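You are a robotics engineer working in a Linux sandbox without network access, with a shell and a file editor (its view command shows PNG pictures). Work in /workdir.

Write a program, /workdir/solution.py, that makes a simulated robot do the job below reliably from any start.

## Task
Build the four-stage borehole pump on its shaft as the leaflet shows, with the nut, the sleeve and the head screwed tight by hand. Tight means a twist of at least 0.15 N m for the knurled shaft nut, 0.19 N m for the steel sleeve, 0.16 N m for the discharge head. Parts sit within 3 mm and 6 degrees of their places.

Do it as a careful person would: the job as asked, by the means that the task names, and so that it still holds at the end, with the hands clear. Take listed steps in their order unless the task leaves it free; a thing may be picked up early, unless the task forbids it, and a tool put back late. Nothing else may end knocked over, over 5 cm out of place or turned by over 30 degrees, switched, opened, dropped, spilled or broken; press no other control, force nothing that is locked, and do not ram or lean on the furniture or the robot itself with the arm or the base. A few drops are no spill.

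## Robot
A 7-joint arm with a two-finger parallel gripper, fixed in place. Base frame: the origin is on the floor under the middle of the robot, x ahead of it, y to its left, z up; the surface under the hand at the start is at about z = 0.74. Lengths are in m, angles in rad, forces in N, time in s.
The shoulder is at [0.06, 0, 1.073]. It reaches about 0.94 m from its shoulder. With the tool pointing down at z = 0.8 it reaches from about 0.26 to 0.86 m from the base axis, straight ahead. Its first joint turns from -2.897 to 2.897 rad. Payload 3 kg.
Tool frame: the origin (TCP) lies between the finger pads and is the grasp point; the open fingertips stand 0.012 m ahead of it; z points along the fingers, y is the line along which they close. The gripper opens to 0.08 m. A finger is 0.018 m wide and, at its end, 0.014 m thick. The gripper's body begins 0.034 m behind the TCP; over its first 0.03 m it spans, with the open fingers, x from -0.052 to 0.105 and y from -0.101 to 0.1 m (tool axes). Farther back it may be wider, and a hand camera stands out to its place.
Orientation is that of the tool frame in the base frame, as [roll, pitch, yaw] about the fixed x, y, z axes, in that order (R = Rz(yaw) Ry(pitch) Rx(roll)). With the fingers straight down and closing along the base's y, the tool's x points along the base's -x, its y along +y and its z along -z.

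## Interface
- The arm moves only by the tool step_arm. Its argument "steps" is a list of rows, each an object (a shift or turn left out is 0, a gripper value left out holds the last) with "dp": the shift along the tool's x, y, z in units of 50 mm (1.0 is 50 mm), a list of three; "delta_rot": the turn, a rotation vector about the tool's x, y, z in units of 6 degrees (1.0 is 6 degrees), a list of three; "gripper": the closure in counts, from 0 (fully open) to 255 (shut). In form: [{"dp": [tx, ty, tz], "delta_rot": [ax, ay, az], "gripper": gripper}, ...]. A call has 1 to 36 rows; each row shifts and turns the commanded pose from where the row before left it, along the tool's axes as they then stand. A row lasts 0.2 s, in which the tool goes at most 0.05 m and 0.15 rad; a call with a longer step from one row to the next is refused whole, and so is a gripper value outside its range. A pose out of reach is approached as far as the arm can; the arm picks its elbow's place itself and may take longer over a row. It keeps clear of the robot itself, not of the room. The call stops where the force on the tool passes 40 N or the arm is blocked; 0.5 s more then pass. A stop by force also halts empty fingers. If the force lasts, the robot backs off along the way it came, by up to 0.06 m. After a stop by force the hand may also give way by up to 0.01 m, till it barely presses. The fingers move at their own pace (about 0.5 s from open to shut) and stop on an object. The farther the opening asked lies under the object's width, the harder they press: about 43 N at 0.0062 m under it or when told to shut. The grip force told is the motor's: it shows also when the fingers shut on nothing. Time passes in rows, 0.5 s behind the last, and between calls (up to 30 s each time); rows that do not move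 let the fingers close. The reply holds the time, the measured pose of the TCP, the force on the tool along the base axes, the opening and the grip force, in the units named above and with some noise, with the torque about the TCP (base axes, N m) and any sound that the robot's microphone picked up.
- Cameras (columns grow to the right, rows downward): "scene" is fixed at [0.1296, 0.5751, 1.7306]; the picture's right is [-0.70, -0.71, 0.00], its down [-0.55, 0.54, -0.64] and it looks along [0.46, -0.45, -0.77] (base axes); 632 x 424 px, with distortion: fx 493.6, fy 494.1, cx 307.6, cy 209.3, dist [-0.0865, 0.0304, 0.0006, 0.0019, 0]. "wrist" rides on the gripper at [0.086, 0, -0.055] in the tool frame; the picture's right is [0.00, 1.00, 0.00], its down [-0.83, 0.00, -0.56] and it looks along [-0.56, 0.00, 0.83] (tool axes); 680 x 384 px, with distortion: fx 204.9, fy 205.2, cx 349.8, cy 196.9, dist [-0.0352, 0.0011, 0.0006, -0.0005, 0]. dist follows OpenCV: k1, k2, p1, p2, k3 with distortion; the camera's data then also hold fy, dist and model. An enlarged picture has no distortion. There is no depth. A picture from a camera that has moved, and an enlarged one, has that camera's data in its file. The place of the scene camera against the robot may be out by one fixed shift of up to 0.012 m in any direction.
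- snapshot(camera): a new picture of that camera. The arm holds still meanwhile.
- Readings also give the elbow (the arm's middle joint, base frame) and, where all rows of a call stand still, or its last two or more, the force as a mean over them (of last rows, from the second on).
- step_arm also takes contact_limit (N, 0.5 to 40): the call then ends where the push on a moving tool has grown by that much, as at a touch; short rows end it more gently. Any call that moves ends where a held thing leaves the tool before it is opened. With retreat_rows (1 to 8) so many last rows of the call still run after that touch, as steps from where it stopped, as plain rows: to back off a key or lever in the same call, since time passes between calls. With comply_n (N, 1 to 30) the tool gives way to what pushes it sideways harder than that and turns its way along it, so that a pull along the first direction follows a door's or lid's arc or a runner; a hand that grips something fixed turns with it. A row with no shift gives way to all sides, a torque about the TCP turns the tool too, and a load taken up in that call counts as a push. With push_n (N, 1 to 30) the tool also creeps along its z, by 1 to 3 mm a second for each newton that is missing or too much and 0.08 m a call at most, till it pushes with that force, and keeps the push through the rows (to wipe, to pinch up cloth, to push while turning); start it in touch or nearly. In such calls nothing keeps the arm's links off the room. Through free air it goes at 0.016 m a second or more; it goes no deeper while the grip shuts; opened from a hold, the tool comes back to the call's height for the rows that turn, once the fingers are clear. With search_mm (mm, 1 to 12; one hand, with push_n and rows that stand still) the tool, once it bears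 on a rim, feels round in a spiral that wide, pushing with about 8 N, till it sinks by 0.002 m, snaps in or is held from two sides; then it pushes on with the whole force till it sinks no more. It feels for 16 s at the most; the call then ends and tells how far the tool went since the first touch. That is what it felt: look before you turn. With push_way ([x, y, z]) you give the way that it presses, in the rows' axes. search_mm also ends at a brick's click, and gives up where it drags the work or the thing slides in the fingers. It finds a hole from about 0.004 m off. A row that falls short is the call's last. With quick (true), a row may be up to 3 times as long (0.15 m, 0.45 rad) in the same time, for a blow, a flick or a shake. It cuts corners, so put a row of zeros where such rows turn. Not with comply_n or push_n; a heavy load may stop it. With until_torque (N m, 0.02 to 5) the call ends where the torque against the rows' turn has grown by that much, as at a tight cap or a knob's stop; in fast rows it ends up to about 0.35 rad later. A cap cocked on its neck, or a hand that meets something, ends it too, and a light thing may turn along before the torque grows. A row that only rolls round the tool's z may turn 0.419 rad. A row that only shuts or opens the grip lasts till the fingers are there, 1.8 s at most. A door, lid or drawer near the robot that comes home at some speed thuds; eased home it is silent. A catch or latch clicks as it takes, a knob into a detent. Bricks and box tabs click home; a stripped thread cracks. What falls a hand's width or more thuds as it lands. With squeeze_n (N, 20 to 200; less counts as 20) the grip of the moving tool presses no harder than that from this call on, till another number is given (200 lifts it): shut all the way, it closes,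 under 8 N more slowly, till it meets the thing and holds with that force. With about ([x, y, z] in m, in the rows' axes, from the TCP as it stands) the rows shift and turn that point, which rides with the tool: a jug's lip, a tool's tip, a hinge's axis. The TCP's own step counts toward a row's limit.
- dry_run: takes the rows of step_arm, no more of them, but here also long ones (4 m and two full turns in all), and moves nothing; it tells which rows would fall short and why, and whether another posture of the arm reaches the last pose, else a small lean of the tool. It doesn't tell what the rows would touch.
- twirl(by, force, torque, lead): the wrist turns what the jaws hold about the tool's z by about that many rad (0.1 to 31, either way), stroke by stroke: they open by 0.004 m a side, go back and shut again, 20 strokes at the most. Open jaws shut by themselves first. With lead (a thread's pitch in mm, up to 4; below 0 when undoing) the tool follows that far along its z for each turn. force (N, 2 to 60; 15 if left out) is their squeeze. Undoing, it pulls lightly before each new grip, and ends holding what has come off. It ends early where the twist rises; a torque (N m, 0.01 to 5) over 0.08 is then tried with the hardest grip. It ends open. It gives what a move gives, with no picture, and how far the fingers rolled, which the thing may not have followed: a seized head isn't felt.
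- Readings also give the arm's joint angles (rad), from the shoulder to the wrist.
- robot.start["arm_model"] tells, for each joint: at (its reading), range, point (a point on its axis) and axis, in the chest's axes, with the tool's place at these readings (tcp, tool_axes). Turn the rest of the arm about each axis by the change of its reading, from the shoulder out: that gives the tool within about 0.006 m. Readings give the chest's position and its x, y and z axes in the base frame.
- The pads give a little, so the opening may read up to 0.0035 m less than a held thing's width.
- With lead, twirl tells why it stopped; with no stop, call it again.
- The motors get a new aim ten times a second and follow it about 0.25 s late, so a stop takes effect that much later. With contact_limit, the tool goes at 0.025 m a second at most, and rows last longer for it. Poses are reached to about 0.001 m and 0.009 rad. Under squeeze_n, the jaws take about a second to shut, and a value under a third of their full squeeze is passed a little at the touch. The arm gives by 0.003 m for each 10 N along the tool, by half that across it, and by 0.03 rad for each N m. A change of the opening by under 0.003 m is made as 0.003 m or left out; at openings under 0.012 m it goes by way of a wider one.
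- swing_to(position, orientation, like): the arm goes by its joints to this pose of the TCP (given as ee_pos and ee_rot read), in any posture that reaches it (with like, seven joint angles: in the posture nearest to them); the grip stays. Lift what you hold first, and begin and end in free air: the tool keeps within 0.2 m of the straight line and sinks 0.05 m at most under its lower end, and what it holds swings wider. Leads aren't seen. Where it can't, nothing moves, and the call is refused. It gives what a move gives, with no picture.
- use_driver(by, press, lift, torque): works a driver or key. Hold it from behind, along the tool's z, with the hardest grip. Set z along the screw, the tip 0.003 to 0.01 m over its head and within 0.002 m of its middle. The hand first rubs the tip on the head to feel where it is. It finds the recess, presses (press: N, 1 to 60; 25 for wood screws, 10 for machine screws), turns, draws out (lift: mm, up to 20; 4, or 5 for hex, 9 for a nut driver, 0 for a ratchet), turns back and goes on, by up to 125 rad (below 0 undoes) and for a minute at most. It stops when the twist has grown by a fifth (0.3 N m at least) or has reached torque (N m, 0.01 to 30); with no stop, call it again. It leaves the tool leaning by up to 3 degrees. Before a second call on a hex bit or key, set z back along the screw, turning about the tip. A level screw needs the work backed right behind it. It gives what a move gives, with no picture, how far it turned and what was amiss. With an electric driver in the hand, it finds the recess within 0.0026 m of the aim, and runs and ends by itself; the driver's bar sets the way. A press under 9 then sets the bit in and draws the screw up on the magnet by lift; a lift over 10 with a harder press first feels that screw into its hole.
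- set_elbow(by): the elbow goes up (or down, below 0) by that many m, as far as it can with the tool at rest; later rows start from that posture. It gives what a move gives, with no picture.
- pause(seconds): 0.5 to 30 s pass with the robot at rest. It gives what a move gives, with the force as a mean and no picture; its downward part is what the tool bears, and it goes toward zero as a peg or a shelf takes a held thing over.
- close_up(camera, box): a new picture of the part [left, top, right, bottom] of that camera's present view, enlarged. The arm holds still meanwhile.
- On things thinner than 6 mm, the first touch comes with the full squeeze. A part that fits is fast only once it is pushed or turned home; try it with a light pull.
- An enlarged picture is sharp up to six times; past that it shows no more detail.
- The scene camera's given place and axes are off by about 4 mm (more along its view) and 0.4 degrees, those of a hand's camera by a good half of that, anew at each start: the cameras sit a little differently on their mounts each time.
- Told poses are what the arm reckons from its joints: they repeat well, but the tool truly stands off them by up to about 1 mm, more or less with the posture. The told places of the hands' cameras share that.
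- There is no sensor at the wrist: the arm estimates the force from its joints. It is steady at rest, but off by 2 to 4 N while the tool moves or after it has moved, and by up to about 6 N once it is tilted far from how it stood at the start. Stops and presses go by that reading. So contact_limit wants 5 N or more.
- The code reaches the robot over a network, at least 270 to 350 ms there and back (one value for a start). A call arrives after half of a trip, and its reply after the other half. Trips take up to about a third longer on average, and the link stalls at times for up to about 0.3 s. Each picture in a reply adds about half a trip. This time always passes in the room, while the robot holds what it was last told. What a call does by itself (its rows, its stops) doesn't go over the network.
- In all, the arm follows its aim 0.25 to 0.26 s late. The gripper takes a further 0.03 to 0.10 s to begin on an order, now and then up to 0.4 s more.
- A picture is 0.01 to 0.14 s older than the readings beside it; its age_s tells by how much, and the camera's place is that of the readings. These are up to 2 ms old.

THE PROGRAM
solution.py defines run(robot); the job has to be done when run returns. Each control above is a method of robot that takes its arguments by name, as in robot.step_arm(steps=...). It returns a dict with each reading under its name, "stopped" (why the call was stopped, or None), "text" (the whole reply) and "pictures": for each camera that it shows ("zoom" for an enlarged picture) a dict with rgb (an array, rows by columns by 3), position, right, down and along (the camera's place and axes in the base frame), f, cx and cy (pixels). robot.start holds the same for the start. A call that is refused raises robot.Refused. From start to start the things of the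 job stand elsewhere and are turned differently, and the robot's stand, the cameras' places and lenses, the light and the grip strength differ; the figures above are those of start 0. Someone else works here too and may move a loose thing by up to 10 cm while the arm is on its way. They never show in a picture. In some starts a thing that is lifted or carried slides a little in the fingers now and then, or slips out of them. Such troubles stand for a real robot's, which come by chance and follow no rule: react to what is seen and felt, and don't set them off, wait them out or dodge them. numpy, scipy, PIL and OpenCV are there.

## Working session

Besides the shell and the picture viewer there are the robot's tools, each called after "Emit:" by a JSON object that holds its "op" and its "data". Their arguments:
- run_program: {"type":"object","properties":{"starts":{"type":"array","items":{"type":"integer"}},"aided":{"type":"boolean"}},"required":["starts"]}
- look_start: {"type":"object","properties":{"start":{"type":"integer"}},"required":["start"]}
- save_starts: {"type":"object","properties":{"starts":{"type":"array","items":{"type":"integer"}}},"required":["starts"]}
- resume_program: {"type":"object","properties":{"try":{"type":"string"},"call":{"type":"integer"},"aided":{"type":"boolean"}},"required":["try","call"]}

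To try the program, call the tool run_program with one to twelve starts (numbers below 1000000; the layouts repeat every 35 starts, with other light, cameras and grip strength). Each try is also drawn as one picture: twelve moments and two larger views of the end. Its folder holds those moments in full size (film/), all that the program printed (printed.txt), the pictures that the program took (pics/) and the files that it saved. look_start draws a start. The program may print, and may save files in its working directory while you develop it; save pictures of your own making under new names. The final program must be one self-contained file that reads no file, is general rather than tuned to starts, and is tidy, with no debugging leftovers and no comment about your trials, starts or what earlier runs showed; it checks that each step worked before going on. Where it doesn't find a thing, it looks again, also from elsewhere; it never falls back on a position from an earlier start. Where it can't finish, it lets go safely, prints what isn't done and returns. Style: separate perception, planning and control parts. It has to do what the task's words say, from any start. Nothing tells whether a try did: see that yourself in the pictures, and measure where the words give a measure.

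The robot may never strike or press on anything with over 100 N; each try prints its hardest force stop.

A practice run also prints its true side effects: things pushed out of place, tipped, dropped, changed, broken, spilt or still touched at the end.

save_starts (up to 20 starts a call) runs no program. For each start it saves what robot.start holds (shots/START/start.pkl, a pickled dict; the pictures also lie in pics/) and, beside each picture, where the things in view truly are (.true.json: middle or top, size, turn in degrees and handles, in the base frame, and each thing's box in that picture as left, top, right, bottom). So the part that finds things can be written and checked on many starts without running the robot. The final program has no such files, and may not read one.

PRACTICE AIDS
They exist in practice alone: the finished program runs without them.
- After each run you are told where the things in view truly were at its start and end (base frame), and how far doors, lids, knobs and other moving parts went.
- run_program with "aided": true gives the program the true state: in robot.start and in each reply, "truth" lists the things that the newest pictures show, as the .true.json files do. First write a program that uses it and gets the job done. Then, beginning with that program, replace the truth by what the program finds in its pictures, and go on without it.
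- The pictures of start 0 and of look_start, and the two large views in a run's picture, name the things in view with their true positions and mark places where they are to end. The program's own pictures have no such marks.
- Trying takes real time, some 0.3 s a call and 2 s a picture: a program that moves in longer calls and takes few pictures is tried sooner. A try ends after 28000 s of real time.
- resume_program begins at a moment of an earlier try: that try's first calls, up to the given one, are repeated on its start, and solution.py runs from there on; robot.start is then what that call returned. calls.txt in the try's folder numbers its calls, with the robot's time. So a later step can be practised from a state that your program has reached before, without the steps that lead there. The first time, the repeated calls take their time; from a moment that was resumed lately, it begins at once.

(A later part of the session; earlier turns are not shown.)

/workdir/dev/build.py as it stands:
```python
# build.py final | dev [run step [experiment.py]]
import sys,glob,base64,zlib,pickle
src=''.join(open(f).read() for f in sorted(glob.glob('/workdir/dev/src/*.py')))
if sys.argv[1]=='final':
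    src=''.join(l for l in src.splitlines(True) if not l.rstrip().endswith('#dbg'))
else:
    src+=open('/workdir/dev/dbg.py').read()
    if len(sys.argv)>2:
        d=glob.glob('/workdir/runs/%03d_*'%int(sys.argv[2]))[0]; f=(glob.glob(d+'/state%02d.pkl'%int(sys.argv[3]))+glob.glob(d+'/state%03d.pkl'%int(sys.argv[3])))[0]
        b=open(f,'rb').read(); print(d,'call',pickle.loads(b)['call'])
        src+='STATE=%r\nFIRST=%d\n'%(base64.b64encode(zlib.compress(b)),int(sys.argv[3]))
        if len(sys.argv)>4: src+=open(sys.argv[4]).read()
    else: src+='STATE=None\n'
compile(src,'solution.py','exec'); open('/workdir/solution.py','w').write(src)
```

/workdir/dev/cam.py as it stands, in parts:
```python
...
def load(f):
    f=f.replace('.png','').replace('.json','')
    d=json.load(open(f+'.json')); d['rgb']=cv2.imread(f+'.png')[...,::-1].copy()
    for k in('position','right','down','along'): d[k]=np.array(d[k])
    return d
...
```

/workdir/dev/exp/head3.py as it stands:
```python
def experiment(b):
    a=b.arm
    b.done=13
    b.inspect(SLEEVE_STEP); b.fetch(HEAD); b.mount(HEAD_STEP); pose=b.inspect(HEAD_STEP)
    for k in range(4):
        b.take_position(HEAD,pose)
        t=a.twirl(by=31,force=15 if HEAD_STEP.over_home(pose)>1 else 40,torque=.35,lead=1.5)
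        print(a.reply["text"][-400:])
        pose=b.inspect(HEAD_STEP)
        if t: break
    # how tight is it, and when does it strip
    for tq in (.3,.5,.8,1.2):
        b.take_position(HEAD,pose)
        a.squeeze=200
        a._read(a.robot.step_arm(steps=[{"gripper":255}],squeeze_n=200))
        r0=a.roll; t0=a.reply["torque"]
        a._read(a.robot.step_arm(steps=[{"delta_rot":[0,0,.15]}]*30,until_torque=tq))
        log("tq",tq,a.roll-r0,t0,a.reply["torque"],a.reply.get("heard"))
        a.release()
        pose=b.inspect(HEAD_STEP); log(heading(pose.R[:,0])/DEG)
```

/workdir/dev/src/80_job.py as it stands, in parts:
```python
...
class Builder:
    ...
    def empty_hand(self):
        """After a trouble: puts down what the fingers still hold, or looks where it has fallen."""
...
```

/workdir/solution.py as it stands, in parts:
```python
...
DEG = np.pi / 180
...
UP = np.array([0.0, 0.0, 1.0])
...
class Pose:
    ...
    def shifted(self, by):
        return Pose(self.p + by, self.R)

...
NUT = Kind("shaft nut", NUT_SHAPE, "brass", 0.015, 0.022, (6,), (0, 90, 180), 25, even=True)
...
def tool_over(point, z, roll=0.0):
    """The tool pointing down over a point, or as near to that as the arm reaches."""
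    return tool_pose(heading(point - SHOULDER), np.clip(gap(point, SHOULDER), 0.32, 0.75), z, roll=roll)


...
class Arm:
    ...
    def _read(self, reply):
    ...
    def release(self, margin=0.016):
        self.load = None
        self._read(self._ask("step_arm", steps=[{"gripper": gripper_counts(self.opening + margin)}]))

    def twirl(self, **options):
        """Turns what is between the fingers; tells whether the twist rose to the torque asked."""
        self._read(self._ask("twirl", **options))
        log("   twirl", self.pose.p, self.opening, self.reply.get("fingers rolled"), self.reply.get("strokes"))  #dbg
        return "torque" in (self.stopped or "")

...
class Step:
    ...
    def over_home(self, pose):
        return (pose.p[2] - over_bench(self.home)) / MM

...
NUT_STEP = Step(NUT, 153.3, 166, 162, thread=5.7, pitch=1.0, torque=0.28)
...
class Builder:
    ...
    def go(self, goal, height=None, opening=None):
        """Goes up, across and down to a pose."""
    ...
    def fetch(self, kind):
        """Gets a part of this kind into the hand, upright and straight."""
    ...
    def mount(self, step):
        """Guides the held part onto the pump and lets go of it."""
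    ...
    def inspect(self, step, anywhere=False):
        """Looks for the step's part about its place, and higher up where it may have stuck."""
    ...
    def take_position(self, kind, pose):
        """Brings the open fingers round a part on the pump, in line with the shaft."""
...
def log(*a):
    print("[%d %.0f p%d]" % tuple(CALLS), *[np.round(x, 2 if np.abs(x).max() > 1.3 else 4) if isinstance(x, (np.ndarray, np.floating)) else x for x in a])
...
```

```bash
cd /workdir; cat > dev/brief.sh <<'E'
#!/bin/bash
# brief.sh RUN : only the notable lines
d=$(ls -d /workdir/runs/$(printf %03d $1)_*); echo "== $d"
python3 - $d/printed.txt <<'P'
import sys,re
L=open(sys.argv[1]).read().splitlines()
q={}
for l in L:
    m=re.search(r'(hover|in hand|on pump).* ([\d.]+)$',l)
    if m: q.setdefault(m[1],[]).append(float(m[2]))
    if re.search(r'settle|   feel|grip |foot at|twirl|STEP|changed by as much|rose to the torque|calib|hex|stand \[|leaflet \[|grasp .* True',l): continue
    if m and float(m[2])>.72: continue
    k=re.search(r'  look .*\] 0 \[([\d.]+)',l)
    if k and float(k[1])>.8: continue
    print(l.strip()[:(150 if 'survey' not in l else 330)])
P
E
chmod +x dev/brief.sh; dev/brief.sh 26; dev/brief.sh 27
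```

```text
== /workdir/runs/026_start1
/workdir/runs/026_start2
== Traceback (most recent call last):
  File "<stdin>", line 2, in <module>
IsADirectoryError: [Errno 21] Is a directory: '/workdir/runs/026_start1'
ls: cannot access '/workdir/runs/027_*': No such file or directory
Traceback (most recent call last):
  File "<stdin>", line 2, in <module>
FileNotFoundError: [Errno 2] No such file or directory: '/printed.txt'
```

```bash
cd /workdir && python3 - <<'E'
s=open('dev/brief.sh').read()
s=s.replace('d=$(ls -d /workdir/runs/$(printf %03d $1)_*); echo "== $d"','for d in $(ls -d /workdir/runs/$(printf %03d $1)_start${2:-*}); do echo "== $d"')+'done\n'
open('dev/brief.sh','w').write(s)
E
dev/brief.sh 26; grep -A60 "STEP 9" runs/026_start1/printed.txt | grep -v "settle" | head -40 | cut -c1-170
```

```text
== /workdir/runs/026_start1
[30 54 p18] survey [('seat', 0.302, 0.811), ('impeller', 0.327, 0.593), ('impeller', 0.191, 0.391), ('bowl', 0.333, 0.381), ('impeller', 0.431, 0.331), ('impeller', 0.261, 0.425), ('sleeve', 0.778, 0.342), ('head', 0.603, 0.482), ('bowl', 0.691, 0.237), ('bowl', 0.655, 0.323), ('bowl', 0.531, 0.359), ('valve', 0.426, 0.554), ('n
[40 76 p20]    ! stopped in row 6: the held thing left the tool; the commanded pose is  thud [0.4448 0.3822 0.9172] [ 0.9 -2.8 -0.5] 0.0
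Step 1: the stage impeller slipped in the fingers.
[54 100 p26] survey [('seat', 0.302, 0.809), ('bowl', 0.335, 0.381), ('impeller', 0.261, 0.425), ('impeller', 0.443, 0.367), ('impeller', 0.193, 0.391), ('sleeve', 0.779, 0.341), ('head', 0.602, 0.482), ('bowl', 0.655, 0.321), ('bowl', 0.691, 0.235), ('bowl', 0.531, 0.357), ('impeller', 0.333, 0.597), ('valve', 0.424, 0.553), ('
[57 105 p27]   on pump [ 0.07 -0.13 10.17] 0.05716262091878439 0.35
[59 107 p28]   on pump [-0.09  0.05  5.83] 0.4366762531890192 0.25
[189 314 p52]   on pump [ 0.1322 -0.265  -0.3212] 0.3527668920477634 0.68
Step 10: the shaft nut does not come tight.
Step 10: the shaft nut does not come tight.
Step 10: the shaft nut does not come tight.
Step 10: the shaft nut does not come tight.
Step 10: the shaft nut does not come tight.
Step 10: the shaft nut does not come tight.
Step 10: the shaft nut does not come tight.
Step 10: the shaft nut does not come tight.
Stopped because the shaft nut does not come tight. Not done: shaft nut, valve seat, check valve, steel sleeve, discharge head.
END [405, 1814.7, 93]
== /workdir/runs/026_start2
[30 53 p18] survey [('seat', 0.581, 0.221), ('impeller', 0.66, 0.15), ('impeller', 0.475, 0.212), ('sleeve', 0.554, -0.295), ('valve', 0.527, 0.047), ('bowl', 0.419, -0.25), ('bowl', 0.525, -0.164), ('impeller', 0.439, -0.012), ('head', 0.752, -0.114), ('bowl', 0.779, -0.31), ('bowl', 0.587, -0.408), ('impeller', 0.647, -0.174),
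[106 174 p30]    swung [-0.58 -0.3  -0.02  2.37 -0.02  1.07 -2.12]
Step 5: the stage impeller sits askew in the fingers.
[152 243 p38]   set down [-0.46  0.42  0.77 -0.26 -0.15  2.09] 0
[162 261 p40]   on pump [ 0.01  0.09 18.33] 0.3433465835595493 0.36
[164 263 p41]   on pump [ 0.0119  0.177  -0.4157] 0.6451574591627238 0.34
Step 10: the shaft nut does not come tight.
Step 10: the shaft nut does not come tight.
Step 10: the shaft nut does not come tight.
[415 1251 p86]   look steel sleeve [ 0.5538 -0.2929  0.768 ] [-0.26  1.94] 90 [0.88, 0.19]
[416 1251 p86]   grasp [-0.5886  0.5553  0.768   0.0751 -0.0445  1.0353] False 0.074 3.5
[422 1264 p87]   set down [-0.56  0.55  0.85 -0.74 -1.28  2.62] 0
[427 1274 p88]   set down [-0.56  0.54  0.85 -0.72 -1.24  2.61] 0
[430 1279 p89]    ! stopped in row 3: the arm was blocked (forearm on something outside);  None [ 0.5206 -0.2896  0.86  ] [-2.6 -0.2 -3.6] 0.0561
[436 1292 p89]    swung [-0.35 -0.02 -0.21  2.07 -0.01  1.08 -2.4 ]
The pump is built.
END [518, 1565.4, 102]
[258 419 p64] STEP 9 shaft nut [0.925, 0.342, -0.077, 1.95, 0.038, 0.855, -0.316]
[261 424 p65]   look shaft nut [0.5393 0.5342 0.746 ] [0.2228 0.6355] 0 [0.98, 0.98]
[262 424 p65]   grasp [ 0.8395  0.7177  0.755  -0.     -0.      0.4695] True 0.04 1.6
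[264 427 p66]   hover [ 0.0271 -1.1979] 0.97
[265 431 p66]    feel [ 0.0257  0.2031 -0.2   ] [0.3 0.9 1.7]
[266 432 p66]    grip 0.0214 20.8
[269 436 p67]   in hand [-1.2105 -1.1707  0.7005] [ 0.0144 -0.406   0.    ] 0.94
[274 443 p67]    feel [-0.2833 -0.3426 -0.9178] [ 0.3 -1.2  1.2]
[276 446 p67]    ! stopped in row 3: the force on the tool changed by as much as was aske None [0.4624 0.4625 0.9139] [2.1 0.2 1.4] 0.0214
[276 446 p67]    feel [0.12 0.36 5.78] [2.1 0.2 1.4]
[276 446 p67]   foot at 158.58
[279 448 p68]   on pump [-0.06  0.03  5.67] 0.6896991831696925 0.93
[281 452 p68]    feel [ 0.4282  0.4914 -0.0708] [ 0.8 -0.8  1.7]
[284 523 p68]    twirl [0.4626 0.4644 0.9108] 0.0341 21.642 8
[286 524 p69]   on pump [ 0.18 -0.06  2.48] 0.33857058334927576 0.91
[288 530 p69]    feel [-0.5718 -0.8086 -0.3821] [-0.3 -0.4  1.6]
[290 608 p69]    twirl [0.4627 0.4636 0.9087] 0.0338 19.321 8
[292 610 p70]   on pump [-0.1031 -0.1574 -0.1691] 0.3091994541614995 0.91
[294 615 p70]    feel [-0.3718 -0.2086 -0.1309] [ 1.5 -2.2  2.5]
[297 688 p70]    twirl [0.4627 0.4635 0.9076] 0.0341 16.755 6
[299 689 p71]   on pump [ 0.0597 -0.0639 -0.3331] 0.36909615995873124 0.92
[301 694 p71]    feel [-0.3718  0.2914 -0.1669] [-0.2 -0.6  1.7]
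[303 770 p71]    twirl [0.463  0.4636 0.9067] 0.0332 15.987 7
[305 772 p72]   on pump [0.0892 0.0563 0.0897] 0.24140635229642451 0.91
Step 10: the shaft nut does not come tight.
[305 772 p72] STEP 9 shaft nut [0.738, 0.325, 0.124, 1.944, -0.052, 0.873, 0.483]
[307 774 p73]   on pump [ 0.0883  0.0079 -0.1951] 0.408620759731409 0.9
[309 777 p73]    feel [-0.0718 -0.2086 -0.4049] [0.9 0.3 2. ]
[311 850 p73]    twirl [0.4621 0.4645 0.9059] 0.0341 17.104 7
[313 852 p74]   on pump [ 0.0361 -0.0346  0.1394] 0.19337003380826362 0.9
[315 856 p74]    feel [ 0.1282 -0.4086 -0.4394] [ 0.1 -1.   2.6]
[317 924 p74]    twirl [0.4626 0.464  0.9068] 0.0341 16.232 6
[319 925 p75]   on pump [ 0.0914 -0.0021  0.1383] 0.4407529348351631 0.95
Step 10: the shaft nut does not come tight.
[319 925 p75] STEP 9 shaft nut [0.806, 0.325, 0.051, 1.939, -0.017, 0.88, 1.733]
[321 927 p76]   on pump [ 0.0036 -0.028  -0.0102] 0.5352155917789784 0.95
[323 932 p76]    feel [ 0.3282 -0.3086 -0.0898] [-0.5  0.3  2.5]
[325 993 p76]    twirl [0.4646 0.4637 0.9066] 0.0332 16.232 6
[327 995 p77]   on pump [-0.0392 -0.0978  0.2728] 0.20342827399847982 0.95
[329 1000 p77]    feel [-0.0718  0.1914 -0.0728] [ 1.1 -2.   1.6]
```

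```bash
cd /workdir && ls runs/026_start1/*.pkl | head -3; grep -n "grip " runs/026_start2/printed.txt | awk '{print $NF}' | tr '\n' ' '; grep "twirl" runs/026_start2/printed.txt | cut -c1-100; cat > dev/exp/nut.py <<'E'
def experiment(b):
    a=b.arm; st=NUT_STEP
    b.fetch(NUT); b.mount(st); pose=b.inspect(st)
    def rolls(tag,n=4,step=.1):
        out=[a.reply["torque"][2]]
        for i in range(n):
            a._read(a.robot.step_arm(steps=[{"delta_rot":[0,0,step/3/(6*DEG)]}]*3)); out.append(a.reply["torque"][2])
        log(tag,out,a.reply["finger_force"],a.opening,a.roll)
    def shut(): a._read(a.robot.step_arm(steps=[{"gripper":255}],squeeze_n=200))
    b.take_position(NUT,pose); rolls("open"); shut(); rolls("free nut"); a.release()
    for k in range(5):
        b.take_position(NUT,pose); t=a.twirl(by=31,force=15,torque=.2,lead=1); print(a.stopped)
        pose=b.inspect(st)
        if t or st.over_home(pose)<.4 and k>1: break
    for dz in (0,-.008):
        b.go(tool_over(b.axis.p,.95,1.5),.95)
        b.take_position(NUT,pose.shifted(dz*UP)); rolls("open"); shut(); rolls("tight nut",6); a.release(); rolls("open",2)
        for tq in (.1,.15,.2,.25):
            r0=a.roll; a._read(a.robot.step_arm(steps=[{"delta_rot":[0,0,.2]}]*8,until_torque=tq)); log("open until",tq,a.roll-r0)
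            shut(); r0=a.roll; a._read(a.robot.step_arm(steps=[{"delta_rot":[0,0,.2]}]*8,until_torque=tq)); log("shut until",tq,a.roll-r0); a.release()
        for tq in (.18,.23):
            a.twirl(by=4,force=40,torque=tq,lead=1); print(tq,a.stopped)
E
python3 dev/build.py dev 26 30 dev/exp/nut.py; python3 - <<'E'
import pickle
print(pickle.load(open('/workdir/runs/026_start1/state030.pkl','rb'))['stand'])
E
grep -o "STATE=.\{10\}" solution.py
```

```text
runs/026_start1/state030.pkl
runs/026_start1/state040.pkl
runs/026_start1/state082.pkl
23.0 23.3 23.1 22.4 22.8 23.1 22.6 22.7 22.9 22.9 22.6 23.4 23.2 22.7 22.4 23.0 [303 532 p65]    twirl [ 0.605  -0.05    0.9107] 0.033 18.326 7
[309 599 p66]    twirl [ 0.6052 -0.0489  0.908 ] 0.0342 16.93 6
[319 702 p67]    twirl [ 0.6044 -0.0501  0.9083] 0.0339 16.755 6
[325 780 p68]    twirl [ 0.6046 -0.0499  0.9075] 0.034 13.282 6
[333 865 p70]    twirl [ 0.6041 -0.0499  0.9081] 0.0337 12.95 9
[339 941 p71]    twirl [ 0.6045 -0.0497  0.9085] 0.033 14.853 8
[351 1042 p73]    twirl [ 0.6045 -0.0503  0.9071] 0.034 16.755 6
[357 1119 p74]    twirl [ 0.6051 -0.0508  0.9087] 0.033 16.232 6
[365 1180 p76]    twirl [ 0.6046 -0.05    0.9079] 0.033 9.111 5
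[464 1404 p94]    twirl [ 0.6048 -0.05    0.9205] 0.0706 18.588 8
[508 1528 p100]    twirl [ 0.6046 -0.0493  0.9564] 0.0643 17.802 7
[515 1562 p101]    twirl [ 0.6048 -0.0494  0.9559] 0.0652 1.204 3
/workdir/runs/026_start1 call 30
(array([0.46327177, 0.46310856, 0.74      ]), array([[ 0.7087626 , -0.70544708,  0.        ],
       [ 0.70544708,  0.7087626 ,  0.        ],
       [ 0.        ,  0.        ,  1.        ]]))
STATE=b'eJzt3H+s
```

Emit:
{"op": "resume_program", "data": {"try": "026_start1", "call": 30}}

```text
start 1: the program ran to its end; ended at 71 s after 10 calls; force stops 0; side effects: none; picture: runs/027_start1/film.png
truly, at the start (base frame, m): stage impeller middle [0.43, 0.338, 0.751], turned 95.0 degrees; diffuser bowl middle [0.532, 0.357, 0.751], turned 31.0 degrees; stage impeller middle [0.19, 0.396, 0.751], turned 77.0 degrees; diffuser bowl middle [0.653, 0.322, 0.751], turned -137.0 degrees; stage impeller middle [0.328, 0.602, 0.751], turned 143.0 degrees; diffuser bowl middle [0.333, 0.379, 0.751], turned 134.0 degrees; stage impeller middle [0.259, 0.432, 0.751], turned 111.0 degrees; diffuser bowl middle [0.69, 0.237, 0.751], turned -164.0 degrees; shaft bush middle [0.589, 0.581, 0.746], turned 170.0 degrees; valve seat middle [0.301, 0.809, 0.758], turned 29.0 degrees; check valve middle [0.42, 0.554, 0.752], turned 115.0 degrees; knurled shaft nut middle [0.539, 0.534, 0.746], turned -105.0 degrees; steel sleeve middle [0.778, 0.343, 0.768], turned 129.0 degrees; discharge head middle [0.603, 0.486, 0.759], turned 64.0 degrees
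truly, at the end (base frame, m): stage impeller middle [0.43, 0.338, 0.751], turned 95.0 degrees; diffuser bowl middle [0.532, 0.357, 0.751], turned 31.0 degrees; diffuser bowl middle [0.653, 0.322, 0.751], turned -137.0 degrees; stage impeller middle [0.328, 0.602, 0.751], turned 143.0 degrees; diffuser bowl middle [0.333, 0.379, 0.751], turned 134.0 degrees; stage impeller middle [0.259, 0.432, 0.751], turned 111.0 degrees; diffuser bowl middle [0.69, 0.237, 0.751], turned -164.0 degrees; shaft bush middle [0.589, 0.581, 0.746], turned 170.0 degrees; valve seat middle [0.301, 0.809, 0.758], turned 29.0 degrees; check valve middle [0.42, 0.554, 0.752], turned 115.0 degrees; knurled shaft nut middle [0.539, 0.534, 0.746], turned -98.0 degrees; steel sleeve middle [0.778, 0.343, 0.768], turned 129.0 degrees; discharge head middle [0.603, 0.486, 0.759], turned 64.0 degrees; leaflet middle [0.656, 0.734, 0.873], turned -47.0 degrees
    self._follow(goal, pace, opening, via)
    ~~~~~~~~~~~~^^^^^^^^^^^^^^^^^^^^^^^^^^
  File "solution.py", line 1264, in _follow
    self._read(self._ask("step_arm", steps=rows[first:first + ROWS_PER_CALL], **options))
    ~~~~~~~~~~^^^^^^^^^^^^^^^^^^^^^^^^^^^^^^^^^^^^^^^^^^^^^^^^^^^^^^^^^^^^^^^^^^^^^^^^^^^
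  File "solution.py", line 1253, in _read
    raise Trouble(f"the {self.load.kind.name} slipped in the fingers")
<run_path>.Trouble: the shaft nut slipped in the fingers

END [40, 71.2, 3]
```

```bash
cd /workdir; grep -v "settle\|   feel" runs/027_start1/printed.txt | cut -c1-200 | head -80; grep -A8 "^\[365" runs/026_start2/printed.txt | head -5 | cut -c1-200;  sed -n '463,470p' runs/026_start2/calls.txt; grep "^\[46[4-9]\|^\[47" runs/026_start2/printed.txt | cut -c1-170
```

```text
[33 58 p2]   look shaft nut [0.5391 0.5338 0.746 ] [-1.44 -0.88] 0 [0.96, 0.96]
[34 58 p2]   grasp [ 0.8394  0.7172  0.755  -0.     -0.      0.4696] True 0.04 1.6
[37 64 p3]   hover [ 0.1856 -0.3171] 0.97
[39 69 p3]    grip 0.0214 20.9
[40 71 p3]    ! stopped in row 7: the held thing left the tool; the commanded pose is  thud [0.5385 0.5331 0.8823] [ 1.1 -1.  -0.1] 0.0
Traceback (most recent call last):
  File "solution.py", line 1890, in run
    if "experiment" in globals(): experiment(b)
                                  ~~~~~~~~~~^^^
  File "solution.py", line 1902, in experiment
    b.fetch(NUT); b.mount(st); pose=b.inspect(st)
                  ~~~~~~~^^^^
  File "solution.py", line 1655, in mount
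    self.go(axis @ arm.load.pose.inverse())
    ~~~~~~~^^^^^^^^^^^^^^^^^^^^^^^^^^^^^^^^
  File "solution.py", line 1434, in go
    arm.move(way[0], pace)
    ~~~~~~~~^^^^^^^^^^^^^^
  File "solution.py", line 1274, in move
    self._follow(goal, pace, opening, via)
    ~~~~~~~~~~~~^^^^^^^^^^^^^^^^^^^^^^^^^^
  File "solution.py", line 1264, in _follow
    self._read(self._ask("step_arm", steps=rows[first:first + ROWS_PER_CALL], **options))
    ~~~~~~~~~~^^^^^^^^^^^^^^^^^^^^^^^^^^^^^^^^^^^^^^^^^^^^^^^^^^^^^^^^^^^^^^^^^^^^^^^^^^^
  File "solution.py", line 1253, in _read
    raise Trouble(f"the {self.load.kind.name} slipped in the fingers")
<run_path>.Trouble: the shaft nut slipped in the fingers

END [40, 71.2, 3]                                                                                                                                                                                       
[365 1180 p76]    ! the twist at the wrist rose to the torque asked for None [ 0.6046 -0.05    0.9079] [-0.6 -0.1 -0.3] 0.033
[365 1180 p76]    twirl [ 0.6046 -0.05    0.9079] 0.033 9.111 5
[367 1182 p77]   on pump [ 0.0208 -0.067   0.095 ] 0.31969631279747773 0.91
[367 1182 p77] STEP 10 valve seat [0.346, 0.155, -0.443, 2.206, 0.087, 0.794, -0.227]
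[370 1187 p78]   look valve seat [0.5773 0.2184 0.7585] [-3.8  -2.58] 0 [1.0, 1.0, 0.57]
463 1333.8 s step_arm
464 1403.8 s twirl
465 1405.4 s step_arm
466 1405.8 s close_up
467 1407.4 s step_arm
468 1409.4 s step_arm
469 1409.7 s close_up
470 1412.5 s dry_run
[464 1404 p94]    ! the twist at the wrist rose to the torque asked for None [ 0.6048 -0.05    0.9205] [-0.5  0.7 -0.2] 0.0706
[464 1404 p94]    twirl [ 0.6048 -0.05    0.9205] 0.0706 18.588 8
[466 1405 p95]   on pump [-0.1095  0.162  -0.3821] 0.2476896587170971 0.93
[466 1405 p95] STEP 13 discharge head [-0.024, 0.108, -0.068, 2.194, 0.009, 0.838, -0.075]
[469 1409 p96]   look discharge head [ 0.7535 -0.1121  0.7592] [1.63 1.92] 0 [0.95, 0.95, 0.46]
[470 1409 p96]   grasp [-0.1603  0.7025  0.776   0.      0.      0.4489] True 0.061 1.2
[473 1417 p97]   hover [ 0.2021 -0.5454] 0.93
[474 1420 p97]    feel [-0.0861  0.2722  0.    ] [0.8 0.3 1.7]
[475 1422 p97]    grip 0.0421 23.0
[478 1427 p98]   in hand [-0.5512 -0.4078  0.492 ] [-0.0862  0.126  -0.0333] 0.92
```

```bash
cd /workdir && python3 - <<'E'
f='dev/exp/nut.py'; s=open(f).read()
s=s.replace("    b.fetch(NUT); b.mount(st); pose=b.inspect(st)\n","""    for k in range(4):
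        try: b.empty_hand(); b.fetch(NUT); b.mount(st); break
        except Trouble as e: print(e)
    pose=b.inspect(st)
""")
open(f,'w').write(s)
E
python3 dev/build.py dev 26 30 dev/exp/nut.py
```

```text
/workdir/runs/026_start1 call 30
```

Emit:
{"op": "resume_program", "data": {"try": "026_start1", "call": 30}}

```text
start 1: the program ran to its end; ended at 545 s after 136 calls; force stops 0; side effects: none; picture: runs/028_start1/film.png
truly, at the start (base frame, m): stage impeller middle [0.43, 0.338, 0.751], turned 95.0 degrees; diffuser bowl middle [0.532, 0.357, 0.751], turned 31.0 degrees; stage impeller middle [0.19, 0.396, 0.751], turned 77.0 degrees; diffuser bowl middle [0.653, 0.322, 0.751], turned -137.0 degrees; stage impeller middle [0.328, 0.602, 0.751], turned 143.0 degrees; diffuser bowl middle [0.333, 0.379, 0.751], turned 134.0 degrees; stage impeller middle [0.259, 0.432, 0.751], turned 111.0 degrees; diffuser bowl middle [0.69, 0.237, 0.751], turned -164.0 degrees; shaft bush middle [0.589, 0.581, 0.746], turned 170.0 degrees; valve seat middle [0.301, 0.809, 0.758], turned 29.0 degrees; check valve middle [0.42, 0.554, 0.752], turned 115.0 degrees; knurled shaft nut middle [0.539, 0.534, 0.746], turned -105.0 degrees; steel sleeve middle [0.778, 0.343, 0.768], turned 129.0 degrees; discharge head middle [0.603, 0.486, 0.759], turned 64.0 degrees
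truly, at the end (base frame, m): stage impeller middle [0.43, 0.338, 0.751], turned 95.0 degrees; diffuser bowl middle [0.532, 0.357, 0.751], turned 31.0 degrees; stage impeller middle [0.19, 0.396, 0.751], turned 77.0 degrees; diffuser bowl middle [0.653, 0.322, 0.751], turned -137.0 degrees; stage impeller middle [0.328, 0.602, 0.751], turned 143.0 degrees; diffuser bowl middle [0.333, 0.379, 0.751], turned 134.0 degrees; stage impeller middle [0.259, 0.432, 0.751], turned 111.0 degrees; diffuser bowl middle [0.69, 0.237, 0.751], turned -164.0 degrees; shaft bush middle [0.589, 0.581, 0.746], turned 170.0 degrees; check valve middle [0.42, 0.554, 0.752], turned 115.0 degrees; knurled shaft nut middle [0.463, 0.463, 0.9], turned -96.0 degrees; steel sleeve middle [0.778, 0.343, 0.768], turned 129.0 degrees; discharge head middle [0.603, 0.486, 0.759], turned 64.0 degrees; leaflet middle [0.656, 0.734, 0.873], turned -47.0 degrees
shut until 0.15 -0.0121
[157 500 p8] open until 0.2 -0.1619
[159 504 p8] shut until 0.2 -0.1702
[161 508 p8] open until 0.25 -0.1688
[163 512 p8] shut until 0.25 -0.1658
[165 525 p8]    ! the twist at the wrist rose to the torque asked for None [0.4619 0.4638 0.9005] [ 0.7 -0.9  1.5] 0.0332
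[165 525 p8]    twirl [0.4619 0.4638 0.9005] 0.0332 0.035 2
0.18 the twist at the wrist rose to the torque asked for
[166 545 p8]    twirl [0.4629 0.4639 0.9003] 0.0335 3.997 2
0.23 None
END [166, 545.1, 8]
```

```bash
cd /workdir; grep -v "settle\|   feel" runs/028_start1/printed.txt | cut -c1-150 | head -80
```

```text
[33 58 p2]   look shaft nut [0.5391 0.5339 0.746 ] [-1.42 -0.74] 0 [0.95, 0.95]
[34 58 p2]   grasp [ 0.8395  0.7174  0.755  -0.     -0.      0.4695] True 0.04 1.6
[37 64 p3]   hover [-0.0664 -0.7119] 0.95
[39 69 p3]    grip 0.0214 20.9
[42 73 p4]   in hand [-1.78 -1.15  0.98] [-0.0061 -0.5687  0.    ] 0.92
[52 86 p4]    ! stopped in row 3: the force on the tool changed by as much as was aske None [0.4624 0.4622 0.9146] [ 0.8 -0.9  2.1] 0.0211
[52 86 p4]   foot at 158.31
[55 89 p5]   on pump [ 0.32 -0.03  5.61] 0.38269889525418854 0.93
[62 99 p5] open [0.12, 0.08, -0.04, 0.0, 0.05] 0.1 0.0372 0.1594
[67 106 p5] free nut [-0.07, 0.22, 0.09, 0.1, -0.07] 20.7 0.0208 -0.2414
[75 182 p5]    twirl [0.4626 0.4639 0.912 ] 0.0329 20.42 8
None
[77 184 p6]   on pump [ 0.02 -0.09  2.39] 0.5088696650929323 0.83
[84 275 p6]    twirl [0.4626 0.4636 0.9084] 0.0332 17.698 9
None
[86 277 p7]   on pump [0.0066 0.0097 0.0105] 0.4449401027682117 0.93
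[91 343 p7]    twirl [0.4608 0.4646 0.9074] 0.0335 12.043 8
None
[93 345 p8]   on pump [-0.0922 -0.1071  0.074 ] 0.38976958512368637 0.94
[101 362 p8] open [0.21, 0.08, 0.05, -0.04, 0.19] 0.1 0.0384 1.1079
[108 371 p8] tight nut [0.29, 0.1, 0.15, 0.08, 0.15, 0.15, 0.32] 20.8 0.0211 0.5109
[111 375 p8] open [0.1, -0.04, 0.11] 0.1 0.0372 0.3066
[112 377 p8]    ! stopped in row 7: the torque grew by the amount asked; the commanded p None [0.4639 0.4628 0.9086] [ 0.3 -0.5 -0.2] 0.0372
[112 377 p8] open until 0.1 -0.0973
[114 380 p8]    ! stopped in row 3: the torque grew by the amount asked; the commanded p None [0.4623 0.4631 0.9082] [ 0.8 -0.8 -0.2] 0.0208
[114 380 p8] shut until 0.1 -0.0159
[116 383 p8] open until 0.15 -0.1688
[118 387 p8]    ! stopped in row 5: the torque grew by the amount asked; the commanded p None [0.4621 0.4631 0.9079] [1.1 0.1 0.2] 0.0211
[118 387 p8] shut until 0.15 -0.06
[120 390 p8] open until 0.2 -0.1614
[122 393 p8]    ! stopped in row 5: the torque grew by the amount asked; the commanded p None [0.4619 0.4633 0.9075] [0.2 0.9 0.3] 0.0211
[122 393 p8] shut until 0.2 -0.063
[124 397 p8]    ! stopped in row 7: the torque grew by the amount asked; the commanded p None [0.4619 0.4632 0.9073] [-0.4 -0.5  1.2] 0.0372
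[124 397 p8] open until 0.25 -0.0998
[126 400 p8]    ! stopped in row 5: the torque grew by the amount asked; the commanded p None [0.4616 0.4635 0.9073] [0.4 0.  0.8] 0.0211
[126 400 p8] shut until 0.25 -0.0661
[128 434 p8]    ! the twist at the wrist rose to the torque asked for None [0.4628 0.4636 0.9075] [ 0.  -0.8 -1.4] 0.0332
[128 434 p8]    twirl [0.4628 0.4636 0.9075] 0.0332 1.658 4
0.18 the twist at the wrist rose to the torque asked for
[129 456 p8]    twirl [0.4619 0.4629 0.9073] 0.0332 3.997 3
0.23 None
[138 471 p8] open [0.17, 0.1, 0.18, 0.01, 0.17] 0.0 0.0381 1.1085
[145 481 p8] tight nut [0.09, 0.18, 0.17, 0.3, 0.3, 0.2, 0.04] 20.9 0.0214 0.5111
[148 485 p8] open [0.01, -0.03, 0.06] 0.1 0.0375 0.3107
[149 487 p8]    ! stopped in row 6: the torque grew by the amount asked; the commanded p None [0.463  0.4627 0.9009] [ 0.2 -0.5  0.7] 0.0375
[149 487 p8] open until 0.1 -0.0983
[151 490 p8]    ! stopped in row 3: the torque grew by the amount asked; the commanded p None [0.4624 0.4634 0.9008] [ 0.3 -1.1 -1.2] 0.0211
[151 490 p8] shut until 0.1 -0.0301
[153 494 p8] open until 0.15 -0.1647
[155 496 p8]    ! stopped in row 2: the torque grew by the amount asked; the commanded p None [0.4622 0.4633 0.9006] [ 0.9 -1.7  0.9] 0.0214
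[155 496 p8] shut until 0.15 -0.0121
[157 500 p8] open until 0.2 -0.1619
[159 504 p8] shut until 0.2 -0.1702
[161 508 p8] open until 0.25 -0.1688
[163 512 p8] shut until 0.25 -0.1658
[165 525 p8]    ! the twist at the wrist rose to the torque asked for None [0.4619 0.4638 0.9005] [ 0.7 -0.9  1.5] 0.0332
[165 525 p8]    twirl [0.4619 0.4638 0.9005] 0.0332 0.035 2
0.18 the twist at the wrist rose to the torque asked for
[166 545 p8]    twirl [0.4629 0.4639 0.9003] 0.0335 3.997 2
0.23 None
END [166, 545.1, 8]                                                                                                                                   
```

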